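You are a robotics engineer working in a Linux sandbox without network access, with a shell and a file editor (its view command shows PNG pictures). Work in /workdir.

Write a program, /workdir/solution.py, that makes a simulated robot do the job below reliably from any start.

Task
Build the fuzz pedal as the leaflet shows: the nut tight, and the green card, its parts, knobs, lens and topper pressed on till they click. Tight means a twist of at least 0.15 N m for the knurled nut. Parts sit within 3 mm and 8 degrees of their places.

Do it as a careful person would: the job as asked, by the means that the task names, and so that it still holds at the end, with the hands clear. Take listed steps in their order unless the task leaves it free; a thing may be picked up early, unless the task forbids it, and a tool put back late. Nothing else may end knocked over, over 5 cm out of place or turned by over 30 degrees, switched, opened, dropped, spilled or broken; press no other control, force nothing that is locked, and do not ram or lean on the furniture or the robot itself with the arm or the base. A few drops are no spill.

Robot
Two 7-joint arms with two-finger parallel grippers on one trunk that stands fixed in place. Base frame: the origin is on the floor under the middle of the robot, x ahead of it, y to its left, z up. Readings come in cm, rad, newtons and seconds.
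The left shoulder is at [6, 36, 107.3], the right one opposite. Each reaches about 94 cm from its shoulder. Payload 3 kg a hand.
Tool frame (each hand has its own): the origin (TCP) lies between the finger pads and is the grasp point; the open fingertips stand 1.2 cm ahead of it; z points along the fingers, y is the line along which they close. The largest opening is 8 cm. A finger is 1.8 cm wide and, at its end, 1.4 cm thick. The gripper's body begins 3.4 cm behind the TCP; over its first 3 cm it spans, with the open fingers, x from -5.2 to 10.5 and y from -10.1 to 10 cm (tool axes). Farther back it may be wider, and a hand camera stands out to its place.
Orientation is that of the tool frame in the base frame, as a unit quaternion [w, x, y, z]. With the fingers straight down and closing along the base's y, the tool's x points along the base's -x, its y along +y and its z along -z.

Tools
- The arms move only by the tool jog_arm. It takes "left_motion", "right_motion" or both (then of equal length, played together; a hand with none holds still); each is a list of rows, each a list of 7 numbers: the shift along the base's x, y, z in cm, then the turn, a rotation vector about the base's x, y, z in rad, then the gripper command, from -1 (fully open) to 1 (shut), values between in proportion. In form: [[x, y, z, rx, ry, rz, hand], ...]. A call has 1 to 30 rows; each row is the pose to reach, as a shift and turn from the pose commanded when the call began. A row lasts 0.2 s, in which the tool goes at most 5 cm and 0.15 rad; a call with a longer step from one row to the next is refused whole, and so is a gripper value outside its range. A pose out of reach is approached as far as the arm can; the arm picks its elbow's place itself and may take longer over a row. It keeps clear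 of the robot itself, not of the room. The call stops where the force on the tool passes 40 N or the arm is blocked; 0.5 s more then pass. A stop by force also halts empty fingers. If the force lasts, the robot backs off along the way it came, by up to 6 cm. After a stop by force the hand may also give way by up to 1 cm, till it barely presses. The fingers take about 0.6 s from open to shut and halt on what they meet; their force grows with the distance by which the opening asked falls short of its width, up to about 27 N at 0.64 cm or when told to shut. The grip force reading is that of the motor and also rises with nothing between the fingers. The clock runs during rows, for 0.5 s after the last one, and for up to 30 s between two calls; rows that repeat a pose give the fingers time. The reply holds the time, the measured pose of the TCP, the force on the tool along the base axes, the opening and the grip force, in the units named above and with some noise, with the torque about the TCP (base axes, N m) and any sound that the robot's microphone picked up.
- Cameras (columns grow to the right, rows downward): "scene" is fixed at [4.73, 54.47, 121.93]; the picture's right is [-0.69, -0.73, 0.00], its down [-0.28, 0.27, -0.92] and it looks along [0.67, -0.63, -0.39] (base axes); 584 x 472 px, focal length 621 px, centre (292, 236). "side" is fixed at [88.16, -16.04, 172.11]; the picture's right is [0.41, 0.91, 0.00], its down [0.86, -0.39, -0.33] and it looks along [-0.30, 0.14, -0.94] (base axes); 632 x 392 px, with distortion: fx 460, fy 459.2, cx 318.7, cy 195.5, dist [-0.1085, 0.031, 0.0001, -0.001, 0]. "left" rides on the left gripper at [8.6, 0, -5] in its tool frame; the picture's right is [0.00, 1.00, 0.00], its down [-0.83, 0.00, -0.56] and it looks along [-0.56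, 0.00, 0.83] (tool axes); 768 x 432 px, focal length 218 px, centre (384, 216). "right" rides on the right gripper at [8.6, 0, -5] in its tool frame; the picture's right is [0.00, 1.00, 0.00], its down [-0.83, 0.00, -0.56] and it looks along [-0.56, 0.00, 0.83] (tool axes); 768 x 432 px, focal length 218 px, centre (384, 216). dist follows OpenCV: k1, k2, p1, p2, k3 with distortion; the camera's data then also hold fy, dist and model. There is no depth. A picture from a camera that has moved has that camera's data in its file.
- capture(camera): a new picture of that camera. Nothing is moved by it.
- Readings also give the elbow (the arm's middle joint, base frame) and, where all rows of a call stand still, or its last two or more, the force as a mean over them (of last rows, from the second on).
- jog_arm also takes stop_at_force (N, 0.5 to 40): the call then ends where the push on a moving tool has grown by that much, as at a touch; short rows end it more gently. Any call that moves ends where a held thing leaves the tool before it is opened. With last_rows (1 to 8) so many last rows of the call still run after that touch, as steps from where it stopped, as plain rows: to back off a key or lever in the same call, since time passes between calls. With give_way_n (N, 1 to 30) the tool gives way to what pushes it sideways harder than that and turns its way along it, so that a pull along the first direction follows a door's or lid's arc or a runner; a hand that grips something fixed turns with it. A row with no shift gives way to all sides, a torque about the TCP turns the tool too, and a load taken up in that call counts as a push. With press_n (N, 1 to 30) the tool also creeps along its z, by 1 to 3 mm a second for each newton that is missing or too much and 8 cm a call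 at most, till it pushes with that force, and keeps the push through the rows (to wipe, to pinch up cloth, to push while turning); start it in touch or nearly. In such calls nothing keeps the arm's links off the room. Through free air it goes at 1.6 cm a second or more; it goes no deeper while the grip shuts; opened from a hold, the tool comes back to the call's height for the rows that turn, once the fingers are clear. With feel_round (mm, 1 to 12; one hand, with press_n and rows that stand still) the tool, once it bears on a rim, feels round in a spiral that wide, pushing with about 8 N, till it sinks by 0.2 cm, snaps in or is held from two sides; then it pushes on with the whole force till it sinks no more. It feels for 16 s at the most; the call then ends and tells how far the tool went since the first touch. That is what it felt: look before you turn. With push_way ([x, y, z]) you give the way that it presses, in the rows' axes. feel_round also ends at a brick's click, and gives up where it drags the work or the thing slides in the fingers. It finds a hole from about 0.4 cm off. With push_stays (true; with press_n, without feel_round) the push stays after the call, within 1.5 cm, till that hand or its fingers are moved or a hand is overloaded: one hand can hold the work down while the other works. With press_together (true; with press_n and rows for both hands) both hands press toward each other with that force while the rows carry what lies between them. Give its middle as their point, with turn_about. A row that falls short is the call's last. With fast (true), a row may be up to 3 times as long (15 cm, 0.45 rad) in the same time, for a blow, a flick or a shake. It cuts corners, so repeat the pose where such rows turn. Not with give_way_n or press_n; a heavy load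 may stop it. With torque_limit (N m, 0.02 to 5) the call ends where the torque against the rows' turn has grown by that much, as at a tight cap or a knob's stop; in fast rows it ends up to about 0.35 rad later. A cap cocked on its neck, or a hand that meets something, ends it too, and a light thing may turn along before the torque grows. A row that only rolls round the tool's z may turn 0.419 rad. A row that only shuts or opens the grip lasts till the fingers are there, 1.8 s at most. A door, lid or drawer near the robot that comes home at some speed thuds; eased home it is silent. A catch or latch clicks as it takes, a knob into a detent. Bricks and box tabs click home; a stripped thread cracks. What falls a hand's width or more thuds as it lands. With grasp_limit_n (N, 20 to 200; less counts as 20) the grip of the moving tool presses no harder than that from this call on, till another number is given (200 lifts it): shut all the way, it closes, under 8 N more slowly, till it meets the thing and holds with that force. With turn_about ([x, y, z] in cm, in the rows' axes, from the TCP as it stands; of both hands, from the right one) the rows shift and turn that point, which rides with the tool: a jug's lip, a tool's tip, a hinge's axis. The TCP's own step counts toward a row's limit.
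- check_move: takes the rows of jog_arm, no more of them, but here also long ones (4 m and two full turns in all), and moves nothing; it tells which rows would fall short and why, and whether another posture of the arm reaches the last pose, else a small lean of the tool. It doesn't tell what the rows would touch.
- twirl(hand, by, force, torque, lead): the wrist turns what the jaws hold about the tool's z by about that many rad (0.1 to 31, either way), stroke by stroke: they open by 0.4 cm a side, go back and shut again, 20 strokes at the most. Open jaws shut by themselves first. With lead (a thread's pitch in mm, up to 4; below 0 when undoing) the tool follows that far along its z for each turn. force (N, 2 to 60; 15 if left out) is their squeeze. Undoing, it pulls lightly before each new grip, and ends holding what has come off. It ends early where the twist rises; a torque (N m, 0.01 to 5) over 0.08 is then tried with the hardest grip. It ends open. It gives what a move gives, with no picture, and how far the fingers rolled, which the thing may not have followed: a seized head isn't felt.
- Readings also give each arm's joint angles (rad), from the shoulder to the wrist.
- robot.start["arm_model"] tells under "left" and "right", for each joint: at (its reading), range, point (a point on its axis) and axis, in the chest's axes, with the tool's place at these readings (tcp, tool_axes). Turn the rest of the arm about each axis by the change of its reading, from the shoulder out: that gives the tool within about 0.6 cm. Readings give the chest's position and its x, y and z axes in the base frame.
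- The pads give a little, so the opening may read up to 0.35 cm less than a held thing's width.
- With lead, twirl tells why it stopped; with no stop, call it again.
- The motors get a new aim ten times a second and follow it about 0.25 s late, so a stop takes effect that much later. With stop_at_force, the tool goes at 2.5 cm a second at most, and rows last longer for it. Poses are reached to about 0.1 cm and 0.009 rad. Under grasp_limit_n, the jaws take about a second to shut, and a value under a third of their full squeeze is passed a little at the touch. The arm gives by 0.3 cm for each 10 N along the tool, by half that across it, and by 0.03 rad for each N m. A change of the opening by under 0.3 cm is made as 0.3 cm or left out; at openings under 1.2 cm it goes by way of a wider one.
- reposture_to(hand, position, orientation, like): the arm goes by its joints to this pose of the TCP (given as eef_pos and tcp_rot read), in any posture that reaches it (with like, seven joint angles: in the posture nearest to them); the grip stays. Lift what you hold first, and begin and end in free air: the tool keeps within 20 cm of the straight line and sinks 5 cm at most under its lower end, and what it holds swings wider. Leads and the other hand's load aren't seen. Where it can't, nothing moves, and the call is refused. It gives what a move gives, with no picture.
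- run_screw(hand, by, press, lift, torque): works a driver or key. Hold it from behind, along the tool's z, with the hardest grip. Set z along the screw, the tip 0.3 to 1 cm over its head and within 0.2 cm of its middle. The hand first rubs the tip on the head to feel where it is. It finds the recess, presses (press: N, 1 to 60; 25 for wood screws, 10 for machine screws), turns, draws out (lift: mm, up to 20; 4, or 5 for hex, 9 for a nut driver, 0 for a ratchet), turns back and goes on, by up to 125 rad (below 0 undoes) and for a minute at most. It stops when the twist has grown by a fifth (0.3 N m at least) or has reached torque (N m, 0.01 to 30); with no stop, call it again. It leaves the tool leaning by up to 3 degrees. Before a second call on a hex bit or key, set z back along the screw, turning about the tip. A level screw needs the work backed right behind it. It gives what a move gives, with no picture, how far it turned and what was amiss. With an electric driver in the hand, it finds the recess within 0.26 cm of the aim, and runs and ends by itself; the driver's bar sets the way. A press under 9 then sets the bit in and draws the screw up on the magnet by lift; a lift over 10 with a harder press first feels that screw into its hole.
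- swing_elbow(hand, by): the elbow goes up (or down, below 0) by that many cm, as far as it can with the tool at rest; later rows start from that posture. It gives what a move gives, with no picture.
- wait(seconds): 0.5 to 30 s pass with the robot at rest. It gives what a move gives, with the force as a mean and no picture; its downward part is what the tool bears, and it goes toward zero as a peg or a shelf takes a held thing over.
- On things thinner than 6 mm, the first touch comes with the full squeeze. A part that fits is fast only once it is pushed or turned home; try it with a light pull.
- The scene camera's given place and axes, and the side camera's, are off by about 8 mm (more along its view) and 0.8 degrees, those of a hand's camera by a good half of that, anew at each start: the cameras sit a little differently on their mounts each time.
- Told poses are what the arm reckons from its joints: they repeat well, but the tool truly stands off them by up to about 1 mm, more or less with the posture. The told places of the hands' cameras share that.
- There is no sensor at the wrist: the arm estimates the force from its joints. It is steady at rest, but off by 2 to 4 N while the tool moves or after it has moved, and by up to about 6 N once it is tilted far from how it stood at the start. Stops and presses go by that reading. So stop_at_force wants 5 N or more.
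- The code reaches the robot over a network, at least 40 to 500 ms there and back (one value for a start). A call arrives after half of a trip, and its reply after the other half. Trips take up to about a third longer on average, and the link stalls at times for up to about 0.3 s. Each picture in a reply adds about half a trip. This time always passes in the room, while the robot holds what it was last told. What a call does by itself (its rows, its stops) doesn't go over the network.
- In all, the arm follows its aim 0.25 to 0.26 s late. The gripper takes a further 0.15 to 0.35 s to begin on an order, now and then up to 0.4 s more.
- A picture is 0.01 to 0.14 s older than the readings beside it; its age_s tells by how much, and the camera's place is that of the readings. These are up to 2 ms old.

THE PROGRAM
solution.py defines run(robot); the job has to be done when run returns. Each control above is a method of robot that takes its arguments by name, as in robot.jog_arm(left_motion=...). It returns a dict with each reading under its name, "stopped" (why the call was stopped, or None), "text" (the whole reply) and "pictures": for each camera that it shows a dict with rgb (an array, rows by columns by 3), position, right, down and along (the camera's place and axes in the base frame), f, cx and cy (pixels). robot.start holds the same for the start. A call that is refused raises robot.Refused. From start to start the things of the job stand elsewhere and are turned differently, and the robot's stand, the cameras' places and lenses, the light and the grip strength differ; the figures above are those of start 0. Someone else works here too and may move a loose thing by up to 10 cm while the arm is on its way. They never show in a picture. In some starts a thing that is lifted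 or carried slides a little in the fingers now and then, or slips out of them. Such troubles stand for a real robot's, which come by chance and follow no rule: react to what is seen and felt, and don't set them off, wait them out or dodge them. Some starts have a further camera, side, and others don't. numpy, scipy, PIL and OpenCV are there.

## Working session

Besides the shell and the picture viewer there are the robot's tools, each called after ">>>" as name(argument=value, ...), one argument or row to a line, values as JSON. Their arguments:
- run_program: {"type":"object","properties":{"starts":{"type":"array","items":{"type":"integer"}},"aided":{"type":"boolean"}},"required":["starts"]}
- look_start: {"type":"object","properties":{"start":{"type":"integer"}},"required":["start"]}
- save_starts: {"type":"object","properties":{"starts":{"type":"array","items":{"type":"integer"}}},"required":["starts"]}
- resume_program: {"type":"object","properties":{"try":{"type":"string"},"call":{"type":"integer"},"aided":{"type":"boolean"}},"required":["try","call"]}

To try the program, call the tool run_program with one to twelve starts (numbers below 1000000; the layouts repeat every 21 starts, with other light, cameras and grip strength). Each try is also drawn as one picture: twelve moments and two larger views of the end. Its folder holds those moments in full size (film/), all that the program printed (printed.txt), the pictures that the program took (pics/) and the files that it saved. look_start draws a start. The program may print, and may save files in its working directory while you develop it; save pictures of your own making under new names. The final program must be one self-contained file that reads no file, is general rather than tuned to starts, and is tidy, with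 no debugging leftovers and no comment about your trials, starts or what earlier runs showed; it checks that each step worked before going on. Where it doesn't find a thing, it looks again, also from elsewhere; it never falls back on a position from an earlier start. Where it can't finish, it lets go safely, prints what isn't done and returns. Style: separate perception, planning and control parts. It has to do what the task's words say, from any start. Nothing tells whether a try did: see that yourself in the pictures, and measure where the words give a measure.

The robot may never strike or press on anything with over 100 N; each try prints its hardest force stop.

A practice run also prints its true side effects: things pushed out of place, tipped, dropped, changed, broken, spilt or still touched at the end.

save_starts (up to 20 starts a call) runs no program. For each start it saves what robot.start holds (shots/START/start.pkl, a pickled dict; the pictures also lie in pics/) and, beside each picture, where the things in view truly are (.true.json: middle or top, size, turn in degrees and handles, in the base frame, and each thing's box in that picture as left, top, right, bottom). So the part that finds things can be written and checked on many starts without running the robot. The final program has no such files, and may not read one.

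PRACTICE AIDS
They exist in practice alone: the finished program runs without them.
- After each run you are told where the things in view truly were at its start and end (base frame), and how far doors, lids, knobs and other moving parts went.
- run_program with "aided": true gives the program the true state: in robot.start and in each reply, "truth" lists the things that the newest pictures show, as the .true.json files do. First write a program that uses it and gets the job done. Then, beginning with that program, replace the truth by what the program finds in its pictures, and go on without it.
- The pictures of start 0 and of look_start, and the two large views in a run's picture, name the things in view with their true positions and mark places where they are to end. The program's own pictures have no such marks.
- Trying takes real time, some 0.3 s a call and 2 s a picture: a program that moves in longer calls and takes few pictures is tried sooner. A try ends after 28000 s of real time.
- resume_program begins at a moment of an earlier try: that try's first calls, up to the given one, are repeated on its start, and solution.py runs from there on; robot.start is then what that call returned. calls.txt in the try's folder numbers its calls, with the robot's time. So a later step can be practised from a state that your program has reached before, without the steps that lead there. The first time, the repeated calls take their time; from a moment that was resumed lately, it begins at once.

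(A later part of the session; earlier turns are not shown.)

```bash
cd /workdir; cat src/00_head.py src/10_geometry.py src/20_hand.py src/30_kit.py
```

```text
"""Builds the fuzz pedal as its leaflet shows.

The file has five parts: geometry, the models of the hand and the kit, perception, planning and control.
The job itself, step by step, stands at the end.
"""
from contextlib import suppress
from functools import cached_property, lru_cache
from itertools import islice, product

import cv2
import numpy as np
from scipy.spatial.transform import Rotation

# ---------------------------------------------------------------------------
# Geometry (cm and radians; the hand's yaw and pitch are in degrees)
# ---------------------------------------------------------------------------

X, Y, Z = np.eye(3)


def turn(vector):
    return Rotation.from_rotvec(vector).as_matrix()


def spin(degrees, axis=Z):
    return turn(np.radians(degrees) * np.asarray(axis, float))


def unit(v):
    return v / np.linalg.norm(v, axis=-1, keepdims=True)


def heading(v):
    return np.degrees(np.arctan2(v[1], v[0]))


def wrap(degrees, period=360):
    return (degrees + period / 2) % period - period / 2


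def angle_between(a, b):
    return np.degrees(np.arccos(np.clip(np.dot(unit(a), unit(b)), -1, 1)))


def degrees_apart(first, second):
    return np.degrees(np.arccos(np.clip((np.trace(first @ second.T) - 1) / 2, -1, 1)))


@lru_cache(maxsize=4096)
def tool_axes(yaw, pitch=0.0):
    """Fingers down and closing level; a positive pitch raises the hand's camera."""
    return spin(yaw) @ spin(pitch, Y) @ np.diag([-1.0, 1.0, -1.0])


class Pose:
    """A rigid frame. Calling it takes points from that frame to the outer one."""

    def __init__(self, pos=(0, 0, 0), rot=np.eye(3)):
        self.pos, self.rot = np.array(pos, float), rot

    def __call__(self, points):
        return np.asarray(points, float) @ self.rot.T + self.pos

    def __matmul__(self, other):
        return Pose(self(other.pos), self.rot @ other.rot)

    def local(self, points):
        return (np.asarray(points, float) - self.pos) @ self.rot

    def inverse(self):
        return Pose(-self.pos @ self.rot, self.rot.T)

    def shifted(self, by):
        return Pose(self.pos + by, self.rot)

    @property
    def yaw(self):
        return heading(self.rot[:, 0])

    @property
    def tilt(self):
        return angle_between(self.rot[:, 2], Z)


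def rectangle(length, width, x=0.0, y=0.0):
    return np.array([[1, 1], [-1, 1], [-1, -1], [1, -1]]) * [length / 2, width / 2] + [x, y]


def circle(diameter, x=0.0, y=0.0, sides=20):
    a = np.arange(sides) * 2 * np.pi / sides
    return np.column_stack([np.cos(a), np.sin(a)]) * diameter / 2 + [x, y]


def lifted(outline, z):
    return np.column_stack([outline, np.full(len(outline), z)])


class Shape:
    """A thing's model: convex prisms, which block the view and the hand, and samples along its edges."""

    def __init__(self, spacing=0.25):
        self.spacing = spacing
        self.corners, self.planes = [], []
        self.samples = np.zeros((0, 13))  # point, tangent, both faces' normals, seen only as an outline

    def line(self, a, b, face=Z, other=None, smooth=False):
        a, b = np.array(a, float), np.array(b, float)
        n = max(1, int(round(np.linalg.norm(b - a) / self.spacing)))
        points = a + np.outer((np.arange(n) + 0.5) / n, b - a)
        rest = np.concatenate([unit(b - a), face, face if other is None else other, [smooth]])
        self.samples = np.vstack([self.samples, np.column_stack([points, np.tile(rest, (n, 1))])])
        return self

    def mark(self, outline, z, face=Z):
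        """A flat figure, such as a hole's rim or a printed patch."""
        points = lifted(outline, z)
        for a, b in zip(points, np.roll(points, -1, 0)):
            self.line(a, b, face)
        return self

    def prism(self, outline, z0, z1, edges="top sides foot"):
        low, high = lifted(outline, z0), lifted(outline, z1)
        walls = unit(np.cross(np.roll(low, -1, 0) - low, Z))
        normals = np.vstack([walls, Z, -Z])
        self.corners.append(np.vstack([low, high]))
        self.planes.append(np.column_stack([normals, np.append((walls * low).sum(1), [z1, -z0])]))
        for i in range(len(low)):
            j = (i + 1) % len(low)
            if "top" in edges:
                self.line(high[i], high[j], Z, walls[i])
            if "foot" in edges:
                self.line(low[i], low[j], -Z, walls[i])
            if "sides" in edges:
                self.line(low[i], high[i], walls[i - 1], walls[i], smooth=len(low) > 4)
        return self

    def joined(self, other, pose, edges=True):
        """Takes in another shape, which stands at a pose in this one's frame."""
        for corners, planes in zip(other.corners, other.planes):
            normals = planes[:, :3] @ pose.rot.T
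            self.corners.append(pose(corners))
            self.planes.append(np.column_stack([normals, planes[:, 3] + normals @ pose.pos]))
        if edges:
            s = other.samples
            turned = [s[:, i:i + 3] @ pose.rot.T for i in (3, 6, 9)]
            self.samples = np.vstack([self.samples, np.column_stack([pose(s[:, :3]), *turned, s[:, 12]])])
        return self

    def facing(self, eye):
        """The samples turned toward an eye."""
        s = self.samples
        toward = eye - s[:, :3]
        first, second = (s[:, 6:9] * toward).sum(1) > 0, (s[:, 9:12] * toward).sum(1) > 0
        return s[np.where(s[:, 12] > 0, first != second, first | second)]

    def hides(self, eye, points, margin=-0.02):
        """Which points lie behind one of the prisms, seen from an eye."""
        hidden = np.zeros(len(points), bool)
        if len(points) == 0:
            return hidden
        low, high = np.minimum(points.min(0), eye), np.maximum(points.max(0), eye)
        for planes, corners in zip(self.planes, self.corners):
            if (corners.min(0) > high).any() or (corners.max(0) + margin < low).any():
                continue
            room = planes[:, 3] + margin - planes[:, :3] @ eye
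            rate = (points - eye) @ planes[:, :3].T
            t = room / np.where(np.abs(rate) < 1e-9, 1e-9, rate)
            enter = np.where(rate < 0, t, 0).max(1)
            leave = np.where(rate >= 0, t, 0.995).min(1)
            hidden |= enter < np.minimum(leave, 0.995)
        return hidden
# ---------------------------------------------------------------------------
# Model of the hand (tool frame)
# ---------------------------------------------------------------------------

SHOULDERS = {"left": np.array([6.0, 36.0, 107.3]), "right": np.array([6.0, -36.0, 107.3])}
CAMERA_MOUNT = Pose([8.62, 0.0, -5.05], spin(-34.2, Y) @ spin(90))
FINGERTIP = 1.22

# Cuts through a finger and through the rest of the hand: z, x from and to, y from and to.
FINGER_CUTS = [(FINGERTIP, -0.88, 0.88, 0.0, 1.35), (-0.55, -0.9, 0.9, 0.0, 1.5),
               (-2.1, -1.03, 1.03, 0.0, 2.6), (-3.5, -1.05, 1.05, 0.0, 2.6)]
BODY_CUTS = [[(-3.45, -1.6, 1.6, -9.7, 9.7), (-3.9, -2.3, 2.3, -10.1, 10.1), (-10.0, -3.2, 3.2, -10.4, 10.4)],
             [(-4.6, -5.3, 0.0, -1.8, 1.8), (-10.0, -5.3, 0.0, -1.8, 1.8)],
             [(-4.8, 7.0, 9.5, -1.4, 1.4), (-7.0, 4.0, 11.3, -1.4, 1.4), (-10.0, 2.0, 9.5, -1.4, 1.4)],
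             [(-10.0, -5.5, 5.5, -5.5, 5.5), (-28.0, -6.5, 6.5, -6.5, 6.5)]]

# Straight edges of a shut finger, and of the gripper's body, that the hand's own camera sees.
FINGER_EDGES = np.array([[[0.687, -0.596, 1.077], [0.631, -0.147, 1.112]],
                         [[0.917, -1.415, 0.91], [0.932, -1.426, -0.301]],
                         [[0.902, -0.927, 0.802], [0.923, -0.928, -0.365]],
                         [[0.937, -1.573, -0.669], [1.029, -2.288, -1.882]],
                         [[1.061, -2.524, -2.219], [1.062, -2.53, -3.07]],
                         [[0.804, -0.789, -0.645], [-0.409, -0.79, -0.642]],
                         [[-0.879, -0.774, -0.596], [-0.904, -1.184, -1.36]]])
BODY_EDGE = np.array([[1.568, -6.0, -3.505], [1.568, 6.0, -3.505]])


def cut_corners(cut):
    z, x0, x1, y0, y1 = cut
    return np.array([[x0, y0, z], [x1, y0, z], [x1, y1, z], [x0, y1, z]])


def both_fingers(points, opening):
    moved = points + Y * opening / 2
    return moved, moved * [1, -1, 1]


def skin(cuts, spacing):
    """Points spread over the sides and the tip of a body given by its cuts."""
    def spread(a, b):
        return np.linspace(a, b, 2 + int(np.abs(b - a).max() / spacing))

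    rings = [cut_corners(c) for c in cuts]
    points = [spread(a, b) for a, b in zip(spread(rings[0][0], rings[0][1]), spread(rings[0][3], rings[0][2]))]
    for first, second in zip(rings, rings[1:]):
        for ring in np.linspace(first, second, 2 + int(abs(second[0, 2] - first[0, 2]) / (2 * spacing)))[1:]:
            points += [spread(ring[i - 1], ring[i])[1:] for i in range(4)]
    return np.vstack(points)


FINGER_SKIN = skin(FINGER_CUTS, 0.22)
BODY_SKIN = np.vstack([skin(cuts, 0.7 if cuts[0][0] > -10 else 2.0) for cuts in BODY_CUTS])


@lru_cache(maxsize=32)
def hand_edges(opening):
    shape = Shape(0.12)
    for edge in FINGER_EDGES * [1, -1, 1]:
        for a, b in both_fingers(edge, opening):
            shape.line(a, b, X)
    shape.spacing = 0.5
    return shape.line(*BODY_EDGE, X)
# ---------------------------------------------------------------------------
# Models of the kit. The pedal's x runs from the switch to the pots; its heights count from the mat.
# ---------------------------------------------------------------------------

TABLE_Z, MAT_Z = 75.0, 76.0
MAT_SIZE = np.array([21.0, 66.0])
BACK_X = 13.2  # from the mat's middle to where the leaflet may begin
POSTS = [(5.6, -2.0), (5.6, 2.0), (-5.6, -2.0), (-5.6, 2.0)]
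POTS = [(4.6, -1.4), (4.6, 1.4), (2.0, 0.0)]
LAMP, SWITCH = (-1.0, 0.0), (-4.2, 0.0)
SOCKETS = {"red capacitor": (0.32, -1.73), "yellow capacitor": (-2.09, -1.73), "chip": (-1.0, 1.54)}
PLATE_Z, CARD_Z, COVER_Z = 0.3, 2.2, 4.0


def rim_points(outline, spacing):
    """Points along an outline, and the outward normal at each."""
    points, normals = [], []
    for a, b in zip(outline, np.roll(outline, -1, 0)):
        row = np.linspace(a, b, 2 + int(np.linalg.norm(b - a) / spacing))[:-1]
        points.append(row)
        normals.append(np.tile(unit((b - a)[::-1] * [1, -1]), (len(row), 1)))
    return np.vstack(points), np.vstack(normals)


class Kind:
    """A sort of part. Its frame lies in its middle; x is its length or pointer, z is up once it is fitted.

    A keyed part has a front; a blank one has a top that does not show.
    """

    def __init__(self, name, size, tint, count=1, round_=False, keyed=False, either_way_up=False, blank=False):
        self.name, self.size, self.tint, self.count = name, np.array(size, float), tint, count
        self.round, self.keyed, self.either_way_up, self.blank = round_, keyed, either_way_up, blank
        self.half = self.size[2] / 2
        self.radius = np.linalg.norm(self.size[1:] if round_ else self.size) / 2
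        self.outline = circle(size[0], sides=16) if round_ else rectangle(*size[:2])
        self.press = (self.half * Z, 0.0)  # where fingertips push it home, and how far apart they are
        self.probes = {}
        spacing = 0.15 * max(self.size) ** 0.5
        self.shape = Shape(spacing)
        rim = rim_points(self.outline, spacing)[0]
        self.skin = np.vstack([lifted(rim, z) for z in np.linspace(-self.half, self.half, 2 + int(size[2] / spacing))]
                              + [lifted(rim[::2] * share, z) for share in (0.25, 0.5, 0.75) for z in (-self.half, self.half)])

    def uprightness(self, rot):
        return abs(rot[2, 2]) if self.either_way_up else rot[2, 2]

    def twin(self, rot, like):
        """Of the turns in which the part looks as it does in this one, the one nearest to another."""
        rolled = self.round and abs(rot[2, 2]) < 0.3
        flips = [np.eye(3)] + [spin(180, X)] * int(self.blank or self.either_way_up or rolled)
        spins = [0] if self.keyed and not rolled else range(0, 360, 5 if self.round else 180)
        return max((rot @ flip @ spin(angle) for flip in flips for angle in spins), key=lambda r: np.sum(r * like))

    def solid(self, edges="top sides foot"):
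        self.shape.prism(self.outline, -self.half, self.half, edges)
        return self

    def bored(self, diameter, ends=(-1, 1)):
        for end in ends:
            self.shape.mark(circle(diameter, sides=12), end * self.half, end * Z)
        return self

    def paint(self, tint, points, normals):
        """Spots whose colour is known."""
        rows = np.column_stack([points, np.broadcast_to(normals, np.shape(points))])
        self.probes[tint] = np.vstack([self.probes.get(tint, rows[:0]), rows])
        return self

    def paint_ends(self, outline, tint=None):
        for end in (-1, 1):
            self.paint(tint or self.tint, lifted(outline, end * self.half), end * Z)
        return self

    def painted(self, share=0.5):
        """Gives the part its colour all round: on the walls, and on a ring on each end."""
        following = np.roll(self.outline, -1, 0)
        for a, b in list(zip(self.outline, following))[::2 if self.round else 1]:
            spots = np.linspace(a, b, 3 if self.round else 4)[1:-1]
            self.paint(self.tint, np.vstack([lifted(spots, z * self.half) for z in (-0.4, 0.4)]),
                       unit(np.append((b - a)[::-1] * [1, -1], 0)))
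        return self.paint_ends(share * (self.outline[1::2] if self.round else rim_points(self.outline, self.size[1])[0]))


POINTER_Z = 0.82


def make_knob():
    kind = Kind("knob", (1.86, 1.86, 1.47), "black", 3, round_=True, keyed=True).solid().bored(0.62, [-1]).painted(0.72)
    kind.shape.mark(rectangle(0.7, 0.2, 0.5), POINTER_Z)
    return kind.paint("light", [[x, 0, POINTER_Z] for x in (0.35, 0.5, 0.65)], Z)


def make_washer(name, diameter, bore, height):
    kind = Kind(name, (diameter, diameter, height), "light", round_=True, either_way_up=True).solid().bored(bore)
    kind.press = (kind.half * Z, 1.7)
    return kind.paint_ends(circle(1.9, sides=8))


def make_chip():
    kind = Kind("chip", (1.98, 0.8, 0.8), "black", keyed=True).solid(edges="")
    kind.shape.samples = Shape(0.2).prism(rectangle(1.98, 0.66), 0.06, 0.4).mark(circle(0.34, 0.7, sides=8), 0.4).samples
    for side in (-1, 1):
        for x in np.linspace(-0.77, 0.77, 7):
            kind.shape.line([x, 0.39 * side, -0.35], [x, 0.39 * side, -0.05], side * Y)
        kind.paint("black", [[x, 0.33 * side, 0.28] for x in (-0.6, 0, 0.6)], side * Y)
    kind.paint("black", [[x, 0, 0.4] for x in (-0.7, -0.4, -0.1, 0.2)], Z)
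    kind.paint("black", [[x, 0, 0.06] for x in (-0.6, 0, 0.6)], -Z)
    return kind.paint("light", [[0.7, 0, 0.4]], Z)


def make_battery():
    kind = Kind("battery", (4.62, 2.58, 1.7), "blue", keyed=True, either_way_up=True).solid()
    seam = Shape(0.3).prism(rectangle(2, 2.58, 0.08), -kind.half, kind.half).samples
    kind.shape.samples = np.vstack([kind.shape.samples, seam[seam[:, 0] > 1.07]])
    kind.paint_ends(rectangle(1.6, 1.9, -0.2)).paint_ends(rectangle(0.4, 1.6, 1.7), "light")
    kind.paint_ends(rectangle(1.6, 1.9, -0.2), "navy")
    for side in (-1, 1):
        kind.paint("blue", [[x, 1.29 * side, 0] for x in (-1.6, -0.6, 0.4)], side * Y)
        kind.paint("light", [[1.7, 1.29 * side, 0]], side * Y)
    return kind


def make_card():
    kind = Kind("card", (12.2, 5.0, 0.16), "green", keyed=True).solid("top")
    shape, face = kind.shape, kind.half
    shape.spacing = 0.2
    for post in POSTS:
        shape.mark(circle(0.59, *post, 10), face)
    for pot in POTS:
        shape.prism(circle(1.63, *pot), face, 1.52, "top").prism(circle(0.59, *pot, 12), 1.52, 2.82, "sides")
    for name, socket in SOCKETS.items():
        shape.prism(rectangle(2.3 if name == "chip" else 2.05, 1.09, *socket), face, 0.42, "top")
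    shape.prism(circle(0.51, *LAMP, 12), face, 2.62, "sides").prism(rectangle(1.78, 1.78, *SWITCH), face, 1.51, "top")
    shape.prism(circle(1.21, *SWITCH), 1.51, 2.92, "sides").prism(circle(0.87, *SWITCH), 2.92, 3.7, "top")
    kind.press = (np.array([*LAMP, 0.42]), 2.0)
    kind.paint("green", lifted([(x, 2.2) for x in (-4, -2.8, 1, 2.5)] + [(0.3, -0.5), (-2.3, 0), (3.2, -2.2)], face), Z)
    return kind.paint("light", lifted(np.array(POTS) + [0, 0.55], 1.52), Z)


def make_cover():
    kind = Kind("cover", (13.0, 5.8, 3.7), "orange", keyed=True).solid().painted(0.85)
    kind.shape.spacing = 0.2
    holes = [(pot, 0.78) for pot in POTS] + [(LAMP, 0.66), (SWITCH, 1.35)]
    for place, diameter in holes:
        kind.shape.mark(circle(diameter, *place, 12), kind.half)
    return kind.paint("black", lifted([place for place, _ in holes], kind.half), Z)


KINDS = {kind.name: kind for kind in [
    Kind("spacer", (1.0, 1.0, 1.9), "light", 4, round_=True, either_way_up=True).solid().bored(0.56).painted(0.78),
    make_battery(),
    make_card(),
    Kind("yellow capacitor", (1.78, 0.78, 1.19), "yellow", blank=True).solid().painted(),
    Kind("red capacitor", (1.78, 0.78, 1.19), "red", blank=True).solid().painted(),
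    make_chip(),
    make_cover(),
    make_washer("washer", 2.44, 1.3, 0.29),
    make_washer("nut", 2.6, 1.25, 0.78),
    make_knob(),
    Kind("topper", (2.22, 2.22, 1.02), "green", round_=True).solid().bored(0.95, [-1]).painted(0.7),
    Kind("lens", (1.3, 1.3, 1.04), "red", round_=True).solid().bored(0.55, [-1]).painted(0.7)]}


def make_mat():
    """The mat with the rests that are fixed on it."""
    shape = Shape(1.0).prism(rectangle(*MAT_SIZE), TABLE_Z - MAT_Z, 0, "top")
    shape.prism(rectangle(3.0, 1.8, 6.2, -8.5), 0, 0.6, "").prism(circle(1.8, 5.8, -21.5), 0, 0.9, "")
    for x in (-3.0, 3.0):
        shape.prism(rectangle(0.8, 3.2, x, 19.2), 0, 0.9, "")
    for x, y in product((-1.8, -6.6), (25.5, 30.1)):
        shape.prism(circle(0.4, x, y, 8), 0, 0.75, "")
    return shape


def make_nest():
    """The wooden frame with the pedal's base in it."""
    shape = Shape().prism(rectangle(14.7, 7.5), 0, PLATE_Z, "top").mark(rectangle(13.06, 5.86), PLATE_Z)
    for post in POSTS:
        shape.prism(circle(0.47, *post, 12), PLATE_Z, 2.7, "sides")
    for end, side in product((-1, 1), repeat=2):
        shape.prism(rectangle(1.55, 0.2, 2.0 * end, 1.5 * side), PLATE_Z, 0.9, "")
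        shape.prism(rectangle(1.8, 0.2, 3.7 * end, 2.6 * side), PLATE_Z, 0.75, "")
        shape.prism(rectangle(0.2, 1.6, 2.68 * end, 0.8 * side), PLATE_Z, 0.9, "")
    return shape


MAT, NEST = make_mat(), make_nest()


class Seat:
    """A place in the pedal. Its heights are those of the part's underside.

    The part meets the pedal at entry, sinks to rest by itself, and, if it has to be made fast, goes on to home.
    Within slack above rest, it has found the way in; feel is how widely (mm) the hand may have to feel for that.
    A part too thin for the fingers to follow it all the way is let go at release.
    """

    def __init__(self, name, place, entry, rest, home=None, slack=None, feel=3, release=None):
        self.kind, self.place, self.feel = KINDS[name], place, feel
        self.entry, self.rest, self.home, self.slack = entry, rest, home, slack or (entry - rest) / 2
        self.release = release or rest

    def pose(self, height):
        return Pose([*self.place, height + self.kind.half])

    def holds(self, pose):
        """Whether a part at this pose, in the pedal's frame, sits here the right way round."""
        kind, off = self.kind, pose.pos - self.pose(self.rest).pos
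        askew = abs(wrap(pose.yaw, 360 if kind.keyed else 180)) * (kind.keyed or not kind.round)
        return (np.linalg.norm(off[:2]) < 0.25 and off[2] < max(0.25, self.slack)
                and kind.uprightness(pose.rot) > 0.99 and askew < 5)


SEATS = ([Seat("spacer", post, 2.75, PLATE_Z, feel=4) for post in POSTS]
         + [Seat("battery", (-0.1, 0), 0.95, PLATE_Z), Seat("card", (0, 0), 2.75, 2.3, CARD_Z)]
         + [Seat(name, socket, 2.7, 2.5, 2.36, feel=2) for name, socket in SOCKETS.items()]
         + [Seat("cover", (0, 0), 2.7, PLATE_Z, slack=0.2), Seat("washer", SWITCH, 6.0, COVER_Z, slack=0.6, release=4.3),
            Seat("nut", SWITCH, 6.0, 4.9, 4.3, slack=0.15)]
         + [Seat("knob", pot, 5.1, 4.3, 4.1) for pot in POTS]
         + [Seat("topper", SWITCH, 6.0, 5.5, 5.3), Seat("lens", LAMP, 4.9, 4.1, COVER_Z)])
```

```bash
cd /workdir; cat src/35_relief.py src/40_view.py
```

```text
class Relief:
    """A height map of a rectangle of the bench. Nothing is taken to be hollow below."""

    def __init__(self, centre, reach, cell):
        self.corner, self.cell = np.asarray(centre)[:2] - reach, cell
        rows, columns = np.round(2 * np.broadcast_to(reach, 2) / cell).astype(int) + 1
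        self.heights = np.full((rows, columns), TABLE_Z, np.float32)

    def add(self, shape, pose):
        for corners in shape.corners:
            points = pose(corners)
            cells = (points[:, :2] - self.corner) / self.cell
            low = np.maximum(np.floor(cells.min(0)).astype(int), 0)
            high = np.maximum(np.ceil(cells.max(0)).astype(int) + 1, 0)
            patch = self.heights[low[0]:high[0], low[1]:high[1]]
            if patch.size:
                inside = np.zeros(patch.shape, np.uint8)
                cv2.fillConvexPoly(inside, cv2.convexHull(np.round((cells - low)[:, ::-1] * 16).astype(np.int32)), 1, shift=4)
                np.maximum(patch, inside * np.float32(points[:, 2].max()), out=patch)
        return self

    def widened(self, margin):
        size = 2 * round(margin / self.cell) + 1
        return cv2.dilate(self.heights, cv2.getStructuringElement(cv2.MORPH_ELLIPSE, (size, size)))

    def cells(self, points):
        cells = ((points[..., :2] - self.corner) / self.cell + 0.5).astype(np.int32)
        rows, columns = self.heights.shape
        return np.clip(cells[..., 0], 0, rows - 1), np.clip(cells[..., 1], 0, columns - 1)

    def at(self, points, heights=None):
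        return (self.heights if heights is None else heights)[self.cells(points)]

    def lifts(self, points, maps):
        """For each of some maps like this one, how far the points have to rise to lie above it."""
        cells = self.cells(points)
        return np.array([(heights[cells] - points[:, 2]).max() for heights in maps])
# ---------------------------------------------------------------------------
# Perception: pictures, and models fitted to them
# ---------------------------------------------------------------------------

def blur(image, sigma):
    return cv2.GaussianBlur(image, (0, 0), sigma)


def pick_pixels(image, uv):
    """The image at pixel positions of any shape; zero outside. Bytes count from nought to one."""
    count, width = uv.size // 2, 1024
    places = np.zeros((count // width + 1, width, 2), np.float32)
    places.reshape(-1, 2)[:count] = uv.reshape(-1, 2)
    values = cv2.remap(image, places, None, cv2.INTER_LINEAR)
    values = values.reshape(-1, *image.shape[2:])[:count].reshape(uv.shape[:-1] + image.shape[2:])
    return values / np.float32(255) if image.dtype == np.uint8 else values


def ramp(x, low, high):
    return np.clip((x - low) / (high - low), 0, 1)


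def doubled(normals):
    """Directions as double angles, which makes opposite ones equal."""
    return np.stack([normals[..., 0] ** 2 - normals[..., 1] ** 2, 2 * normals[..., 0] * normals[..., 1]], -1)


def tint_map(image, name):
    """How much each pixel of a colour-balanced image looks like a named colour, in light or in shade."""
    r, g, b = cv2.split(image)
    top = np.maximum(np.maximum(r, g), b)
    scale = top + 0.06
    return {"red": lambda: ramp((r - g - 1.2 * np.abs(g - b)) / scale, 0.2, 0.4),
            "orange": lambda: ramp(np.minimum(r - g, 1.8 * (g - b)) / scale, 0.2, 0.3),
            "yellow": lambda: ramp((g - b - 0.8 * np.abs(r - g)) / scale, 0.14, 0.28),
            "green": lambda: ramp((g - np.maximum(r, b)) / scale, 0.08, 0.22),
            "blue": lambda: ramp(np.minimum(b - g, 1.5 * (g - r)) / scale, 0.05, 0.14),
            "navy": lambda: ramp((g - r) / scale, 0.17, 0.23) * ramp((b - g) / scale, 0.1, 0.18),
            "black": lambda: ramp(top, 0.5, 0.36) * ramp(np.abs(b - r) / scale, 0.32, 0.2),
            "light": lambda: ramp(top, 0.22, 0.42) * ramp(np.ptp(image, axis=2) / scale, 0.36, 0.2)}[name]()


class Camera:
    """What has been learned about a hand camera: where it sits on the hand, and its colour balance."""

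    def __init__(self):
        self.mount = CAMERA_MOUNT
        self.gain = np.full(3, 1 / 190, np.float32)


class View:
    """A picture from a hand camera, with the hand's pose and opening."""

    def __init__(self, picture, camera, hand, opening):
        self.picture, self.camera, self.hand, self.opening = picture, camera, hand, opening
        self.raw, self.focal, self.centre = picture["rgb"], picture["f"], np.array([picture["cx"], picture["cy"]]) - 0.5
        self.eye, self.tints = hand @ camera.mount, {}

    def renewed(self, hand=None):
        """The same picture under the camera's present calibration, optionally with the hand put elsewhere."""
        return View(self.picture, self.camera, hand or self.hand, self.opening)

    def project(self, points):
        q = self.eye.local(points)
        return q[..., :2] / np.maximum(q[..., 2:], 0.05) * self.focal + self.centre

    def scale(self, point):
        """Pixels per cm at a point."""
        return self.focal / max(self.eye.local(point)[2], 1.0)

    @cached_property
    def image(self):
        return blur(self.raw.astype(np.float32) * self.camera.gain, 0.7)

    @cached_property
    def clear(self):
        """Full where the hand itself does not fill the picture."""
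        mask = np.zeros(self.raw.shape[:2], np.uint8)
        mask[3:-3, 3:-3] = 255
        rings = [cut_corners(cut) for cut in FINGER_CUTS]
        for first, second in zip(rings, rings[1:]):
            for corners in both_fingers(np.vstack([first, second]), self.opening):
                cv2.fillConvexPoly(mask, cv2.convexHull(self.project(self.hand(corners)).round().astype(np.int32)), 0)
        mask[int(self.project(self.hand(BODY_EDGE))[:, 1].min()) - 2:] = 0
        return cv2.erode(mask, np.ones((3, 3), np.uint8))

    def sees(self, points):
        return pick_pixels(self.clear, self.project(points)) > 0.99

    @cached_property
    def edges(self):
        """Per pixel, the edge's direction as a double angle; its length is near one on the crest of a clear edge."""
        level = np.sqrt(self.image + 0.02)
        gx, gy = cv2.Sobel(level, -1, 1, 0, scale=0.125), cv2.Sobel(level, -1, 0, 1, scale=0.125)
        xx, yy, xy = (gx * gx).sum(2), (gy * gy).sum(2), (gx * gy).sum(2)
        norm = 1.6 * blur(xx + yy, 1.8) + 0.018 ** 2
        return np.dstack([(xx - yy) / norm, 2 * xy / norm])

    @cached_property
    def soft_edges(self):
        return 1.3 * blur(self.edges, 1.0)

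    @cached_property
    def speckle(self):
        """High where edges of several directions lie close together, as round a small thing; zero along a line."""
        edges = self.edges * (self.clear[..., None] > 0)
        return blur(np.linalg.norm(edges, axis=2), 5.0) - np.linalg.norm(blur(edges, 5.0), axis=2)

    def tint(self, name):
        if name not in self.tints:
            self.tints[name] = (255 * tint_map(self.image, name)).round().astype(np.uint8)
        return self.tints[name]

    def edge_normals(self, points, tangents):
        uv = self.project(points)
        along = unit(self.project(points + 0.01 * tangents) - uv + 1e-9)
        return uv, along[..., ::-1] * [1, -1]

    def nearest_edges(self, uv, normals, reach):
        """For each pixel position, the offset along its normal to the clearest edge near by, and a trust in it."""
        steps = np.arange(-reach - 1, reach + 1.01, 0.5)
        profile = pick_pixels(self.image, uv[:, None] + normals[:, None] * steps[:, None])
        slope = np.linalg.norm(profile[:, 2:] - profile[:, :-2], axis=2)
        left, middle, right = slope[:, :-2], slope[:, 1:-1], slope[:, 2:]
        noise = 0.025 + 0.045 * np.sqrt(profile.mean((1, 2)))[:, None]
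        trust = (middle >= np.maximum(left, right)) * middle ** 2 / (middle ** 2 + noise ** 2)
        best = (trust * middle ** 0.3 * np.exp(-0.5 * (steps[2:-2] / (0.8 * reach)) ** 2)).argmax(1)
        at = np.arange(len(uv)), best
        bend = np.minimum(left[at] - 2 * middle[at] + right[at], -1e-6)
        return steps[2:-2][best] + np.clip(0.25 * (left[at] - right[at]) / bend, -0.5, 0.5), trust[at]


def visible_samples(shape, pose, view, blockers=(), masked=True):
    """Points and tangents of the edges that a view should show."""
    eye = pose.local(view.eye.pos)
    samples = shape.facing(eye)
    keep = np.ones(len(samples), bool)
    if len(shape.planes) > 1:
        keep &= ~shape.hides(eye, samples[:, :3])
    points = pose(samples[:, :3])
    for other, where in blockers:
        keep &= ~other.hides(where.local(view.eye.pos), where.local(points), -0.05)
    if masked:
        keep &= view.sees(points)
    return points[keep], samples[keep, 3:6] @ pose.rot.T


def measure_edges(shape, pose, view, reach, blockers=(), masked=True):
    """For each visible sample: its point, how its picture moves with it, the offset to the edge found, and a trust."""
    points, tangents = visible_samples(shape, pose, view, blockers, masked)
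    uv, normals = view.edge_normals(points, tangents)
    q = view.eye.local(points)
    pull = np.column_stack([normals, -(normals * q[:, :2]).sum(1) / q[:, 2]]) * view.focal / q[:, 2:]
    return (points, pull @ view.eye.rot.T, *view.nearest_edges(uv, normals, reach))


def robust_step(rows, offsets, trusts, reach, play, moved):
    """The change that best explains the offsets, outliers aside, and the share of the edges that it meets."""
    rows, offsets, trusts = np.vstack(rows), np.concatenate(offsets), np.concatenate(trusts)
    step, width = np.zeros(len(play)), 0.3 * reach
    for _ in range(5):
        weights = 0.3 * trusts / (1 + ((offsets - rows @ step) / width) ** 2) ** 1.5 / width ** 2
        step = np.linalg.solve(rows.T @ (rows * weights[:, None]) + np.diag(play ** -2),
                               rows.T @ (weights * offsets) - moved / play ** 2)
    return step, float(np.sum(trusts * np.exp(-0.5 * ((offsets - rows @ step) / 0.8) ** 2)) / (len(trusts) + 1))


def fit(shape, pose, views, play, reaches=(4, 3, 2, 2), axes=np.eye(3), blockers=(), masked=True):
    """Draws a model onto the edges in some views. Returns its pose and the share of its edges that were met.

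    play holds how far the pose may be off: three shifts (cm) along the axes and three turns (degrees) about them.
    shape may be a function of the view.
    """
    play = np.concatenate([play[:3], np.radians(play[3:])]) + 1e-6
    moved, met = np.zeros(6), 0.0
    for reach in reaches:
        points, pulls, offsets, trusts = zip(*(
            measure_edges(shape(view) if callable(shape) else shape, pose, view, reach, blockers, masked) for view in views))
        rows = [np.hstack([pull @ axes, np.cross(p - pose.pos, pull) @ axes]) for p, pull in zip(points, pulls)]
        step, met = robust_step(rows, offsets, trusts, reach, play, moved)
        moved += step
        pose = Pose(pose.pos + axes @ step[:3], turn(axes @ step[3:]) @ pose.rot)
    return pose, met


def edge_scores(shape, pose, shifts, view, field, masked=True):
    """How well a field of edges follows the model when it is moved by each of the shifts."""
    points, tangents = visible_samples(shape, pose, view, masked=masked)
    directions = doubled(view.edge_normals(points, tangents)[1])
    return (pick_pixels(field, view.project(points + shifts[:, None])) * directions).sum((1, 2)) / (len(points) + 1)


def grid(radius, step, axes=(X, Y)):
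    ticks = np.arange(-round(radius / step), round(radius / step) + 1) * step
    shifts = np.array(list(product(ticks, repeat=len(axes)))) @ np.array(axes)
    return shifts[np.linalg.norm(shifts, axis=1) <= radius + step / 2]


def calibrate_mount(camera, views):
    """Finds where the camera truly sits, from the fingers in its pictures. Returns the share of their edges met."""
    camera.mount = CAMERA_MOUNT
    views = [view.renewed(Pose()) for view in views]

    def fingers(view):
        return hand_edges(round(view.opening, 2))

    shifts = grid(1.1, 0.12, (X, Y, Z))
    score = sum(edge_scores(fingers(v), Pose(), shifts, v, blur(v.edges, 2.0), masked=False)
                for v in views[::max(1, len(views) // 4)])
    starts = []
    for shift in shifts[np.argsort(-score)[:150]]:
        if len(starts) < 4 and all(np.linalg.norm(shift - other) > 0.25 for other in starts):
            starts.append(shift)
    pose, met = max((fit(fingers, Pose(shift), views, (1, 1, 1, 0.6, 0.6, 0.6), (6, 5, 4, 3, 2, 2), masked=False)
                     for shift in starts), key=lambda result: result[1])
    camera.mount = pose.inverse() @ CAMERA_MOUNT
    return met


def refine_mount(camera, views, solids):
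    """Refines the camera's place on the hand by the fingers and by things that stand level at known heights."""
    play = np.array([0.5, 0.5, 0.5, 0.02, 0.02, 0.02] + [0.5, 0.5, 0.05] * len(solids))
    shapes, poses = map(list, zip(*solids))
    moved = np.zeros(len(play))
    for reach in (5, 4, 3, 2, 2):
        rows, offsets, trusts = [], [], []
        for view in views:
            view.eye = view.hand @ camera.mount
            for i, (shape, pose) in enumerate([*zip(shapes, poses), (hand_edges(round(view.opening, 2)), view.hand)]):
                on_bench = i < len(solids)
                others = [solid for j, solid in enumerate(zip(shapes, poses)) if j != i and on_bench]
                points, pull, offset, trust = measure_edges(shape, pose, view, reach, others, masked=on_bench)
                row = np.zeros((len(points), len(play)))
                row[:, :6] = -np.hstack([pull @ view.hand.rot, np.cross(points - view.eye.pos, pull) @ view.hand.rot])
                if on_bench:
                    row[:, 6 + 3 * i:9 + 3 * i] = np.column_stack([pull[:, :2], np.cross(points - pose.pos, pull)[:, 2]])
                rows.append(row)
                offsets.append(offset)
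                trusts.append(trust)
        step, _ = robust_step(rows, offsets, trusts, reach, play, moved)
        moved += step
        camera.mount = Pose(camera.mount.pos + step[:3], turn(step[3:6]) @ camera.mount.rot)
        poses = [Pose(pose.pos + [dx, dy, 0], turn(angle * Z) @ pose.rot)
                 for pose, (dx, dy, angle) in zip(poses, step[6:].reshape(-1, 3))]


def balance_colours(camera, views):
    """Scales the camera's colours so that the well-lit grey bench reads one in each of them."""
    pixels = np.vstack([view.raw[view.clear > 0][::23] for view in views]).astype(np.float32)
    pixels = pixels[(np.ptp(pixels, axis=1) < 0.25 * pixels.max(1)) & (pixels.max(1) < 252)]
    camera.gain = 1 / np.median(pixels[pixels.sum(1) > np.percentile(pixels.sum(1), 45)], axis=0)
```

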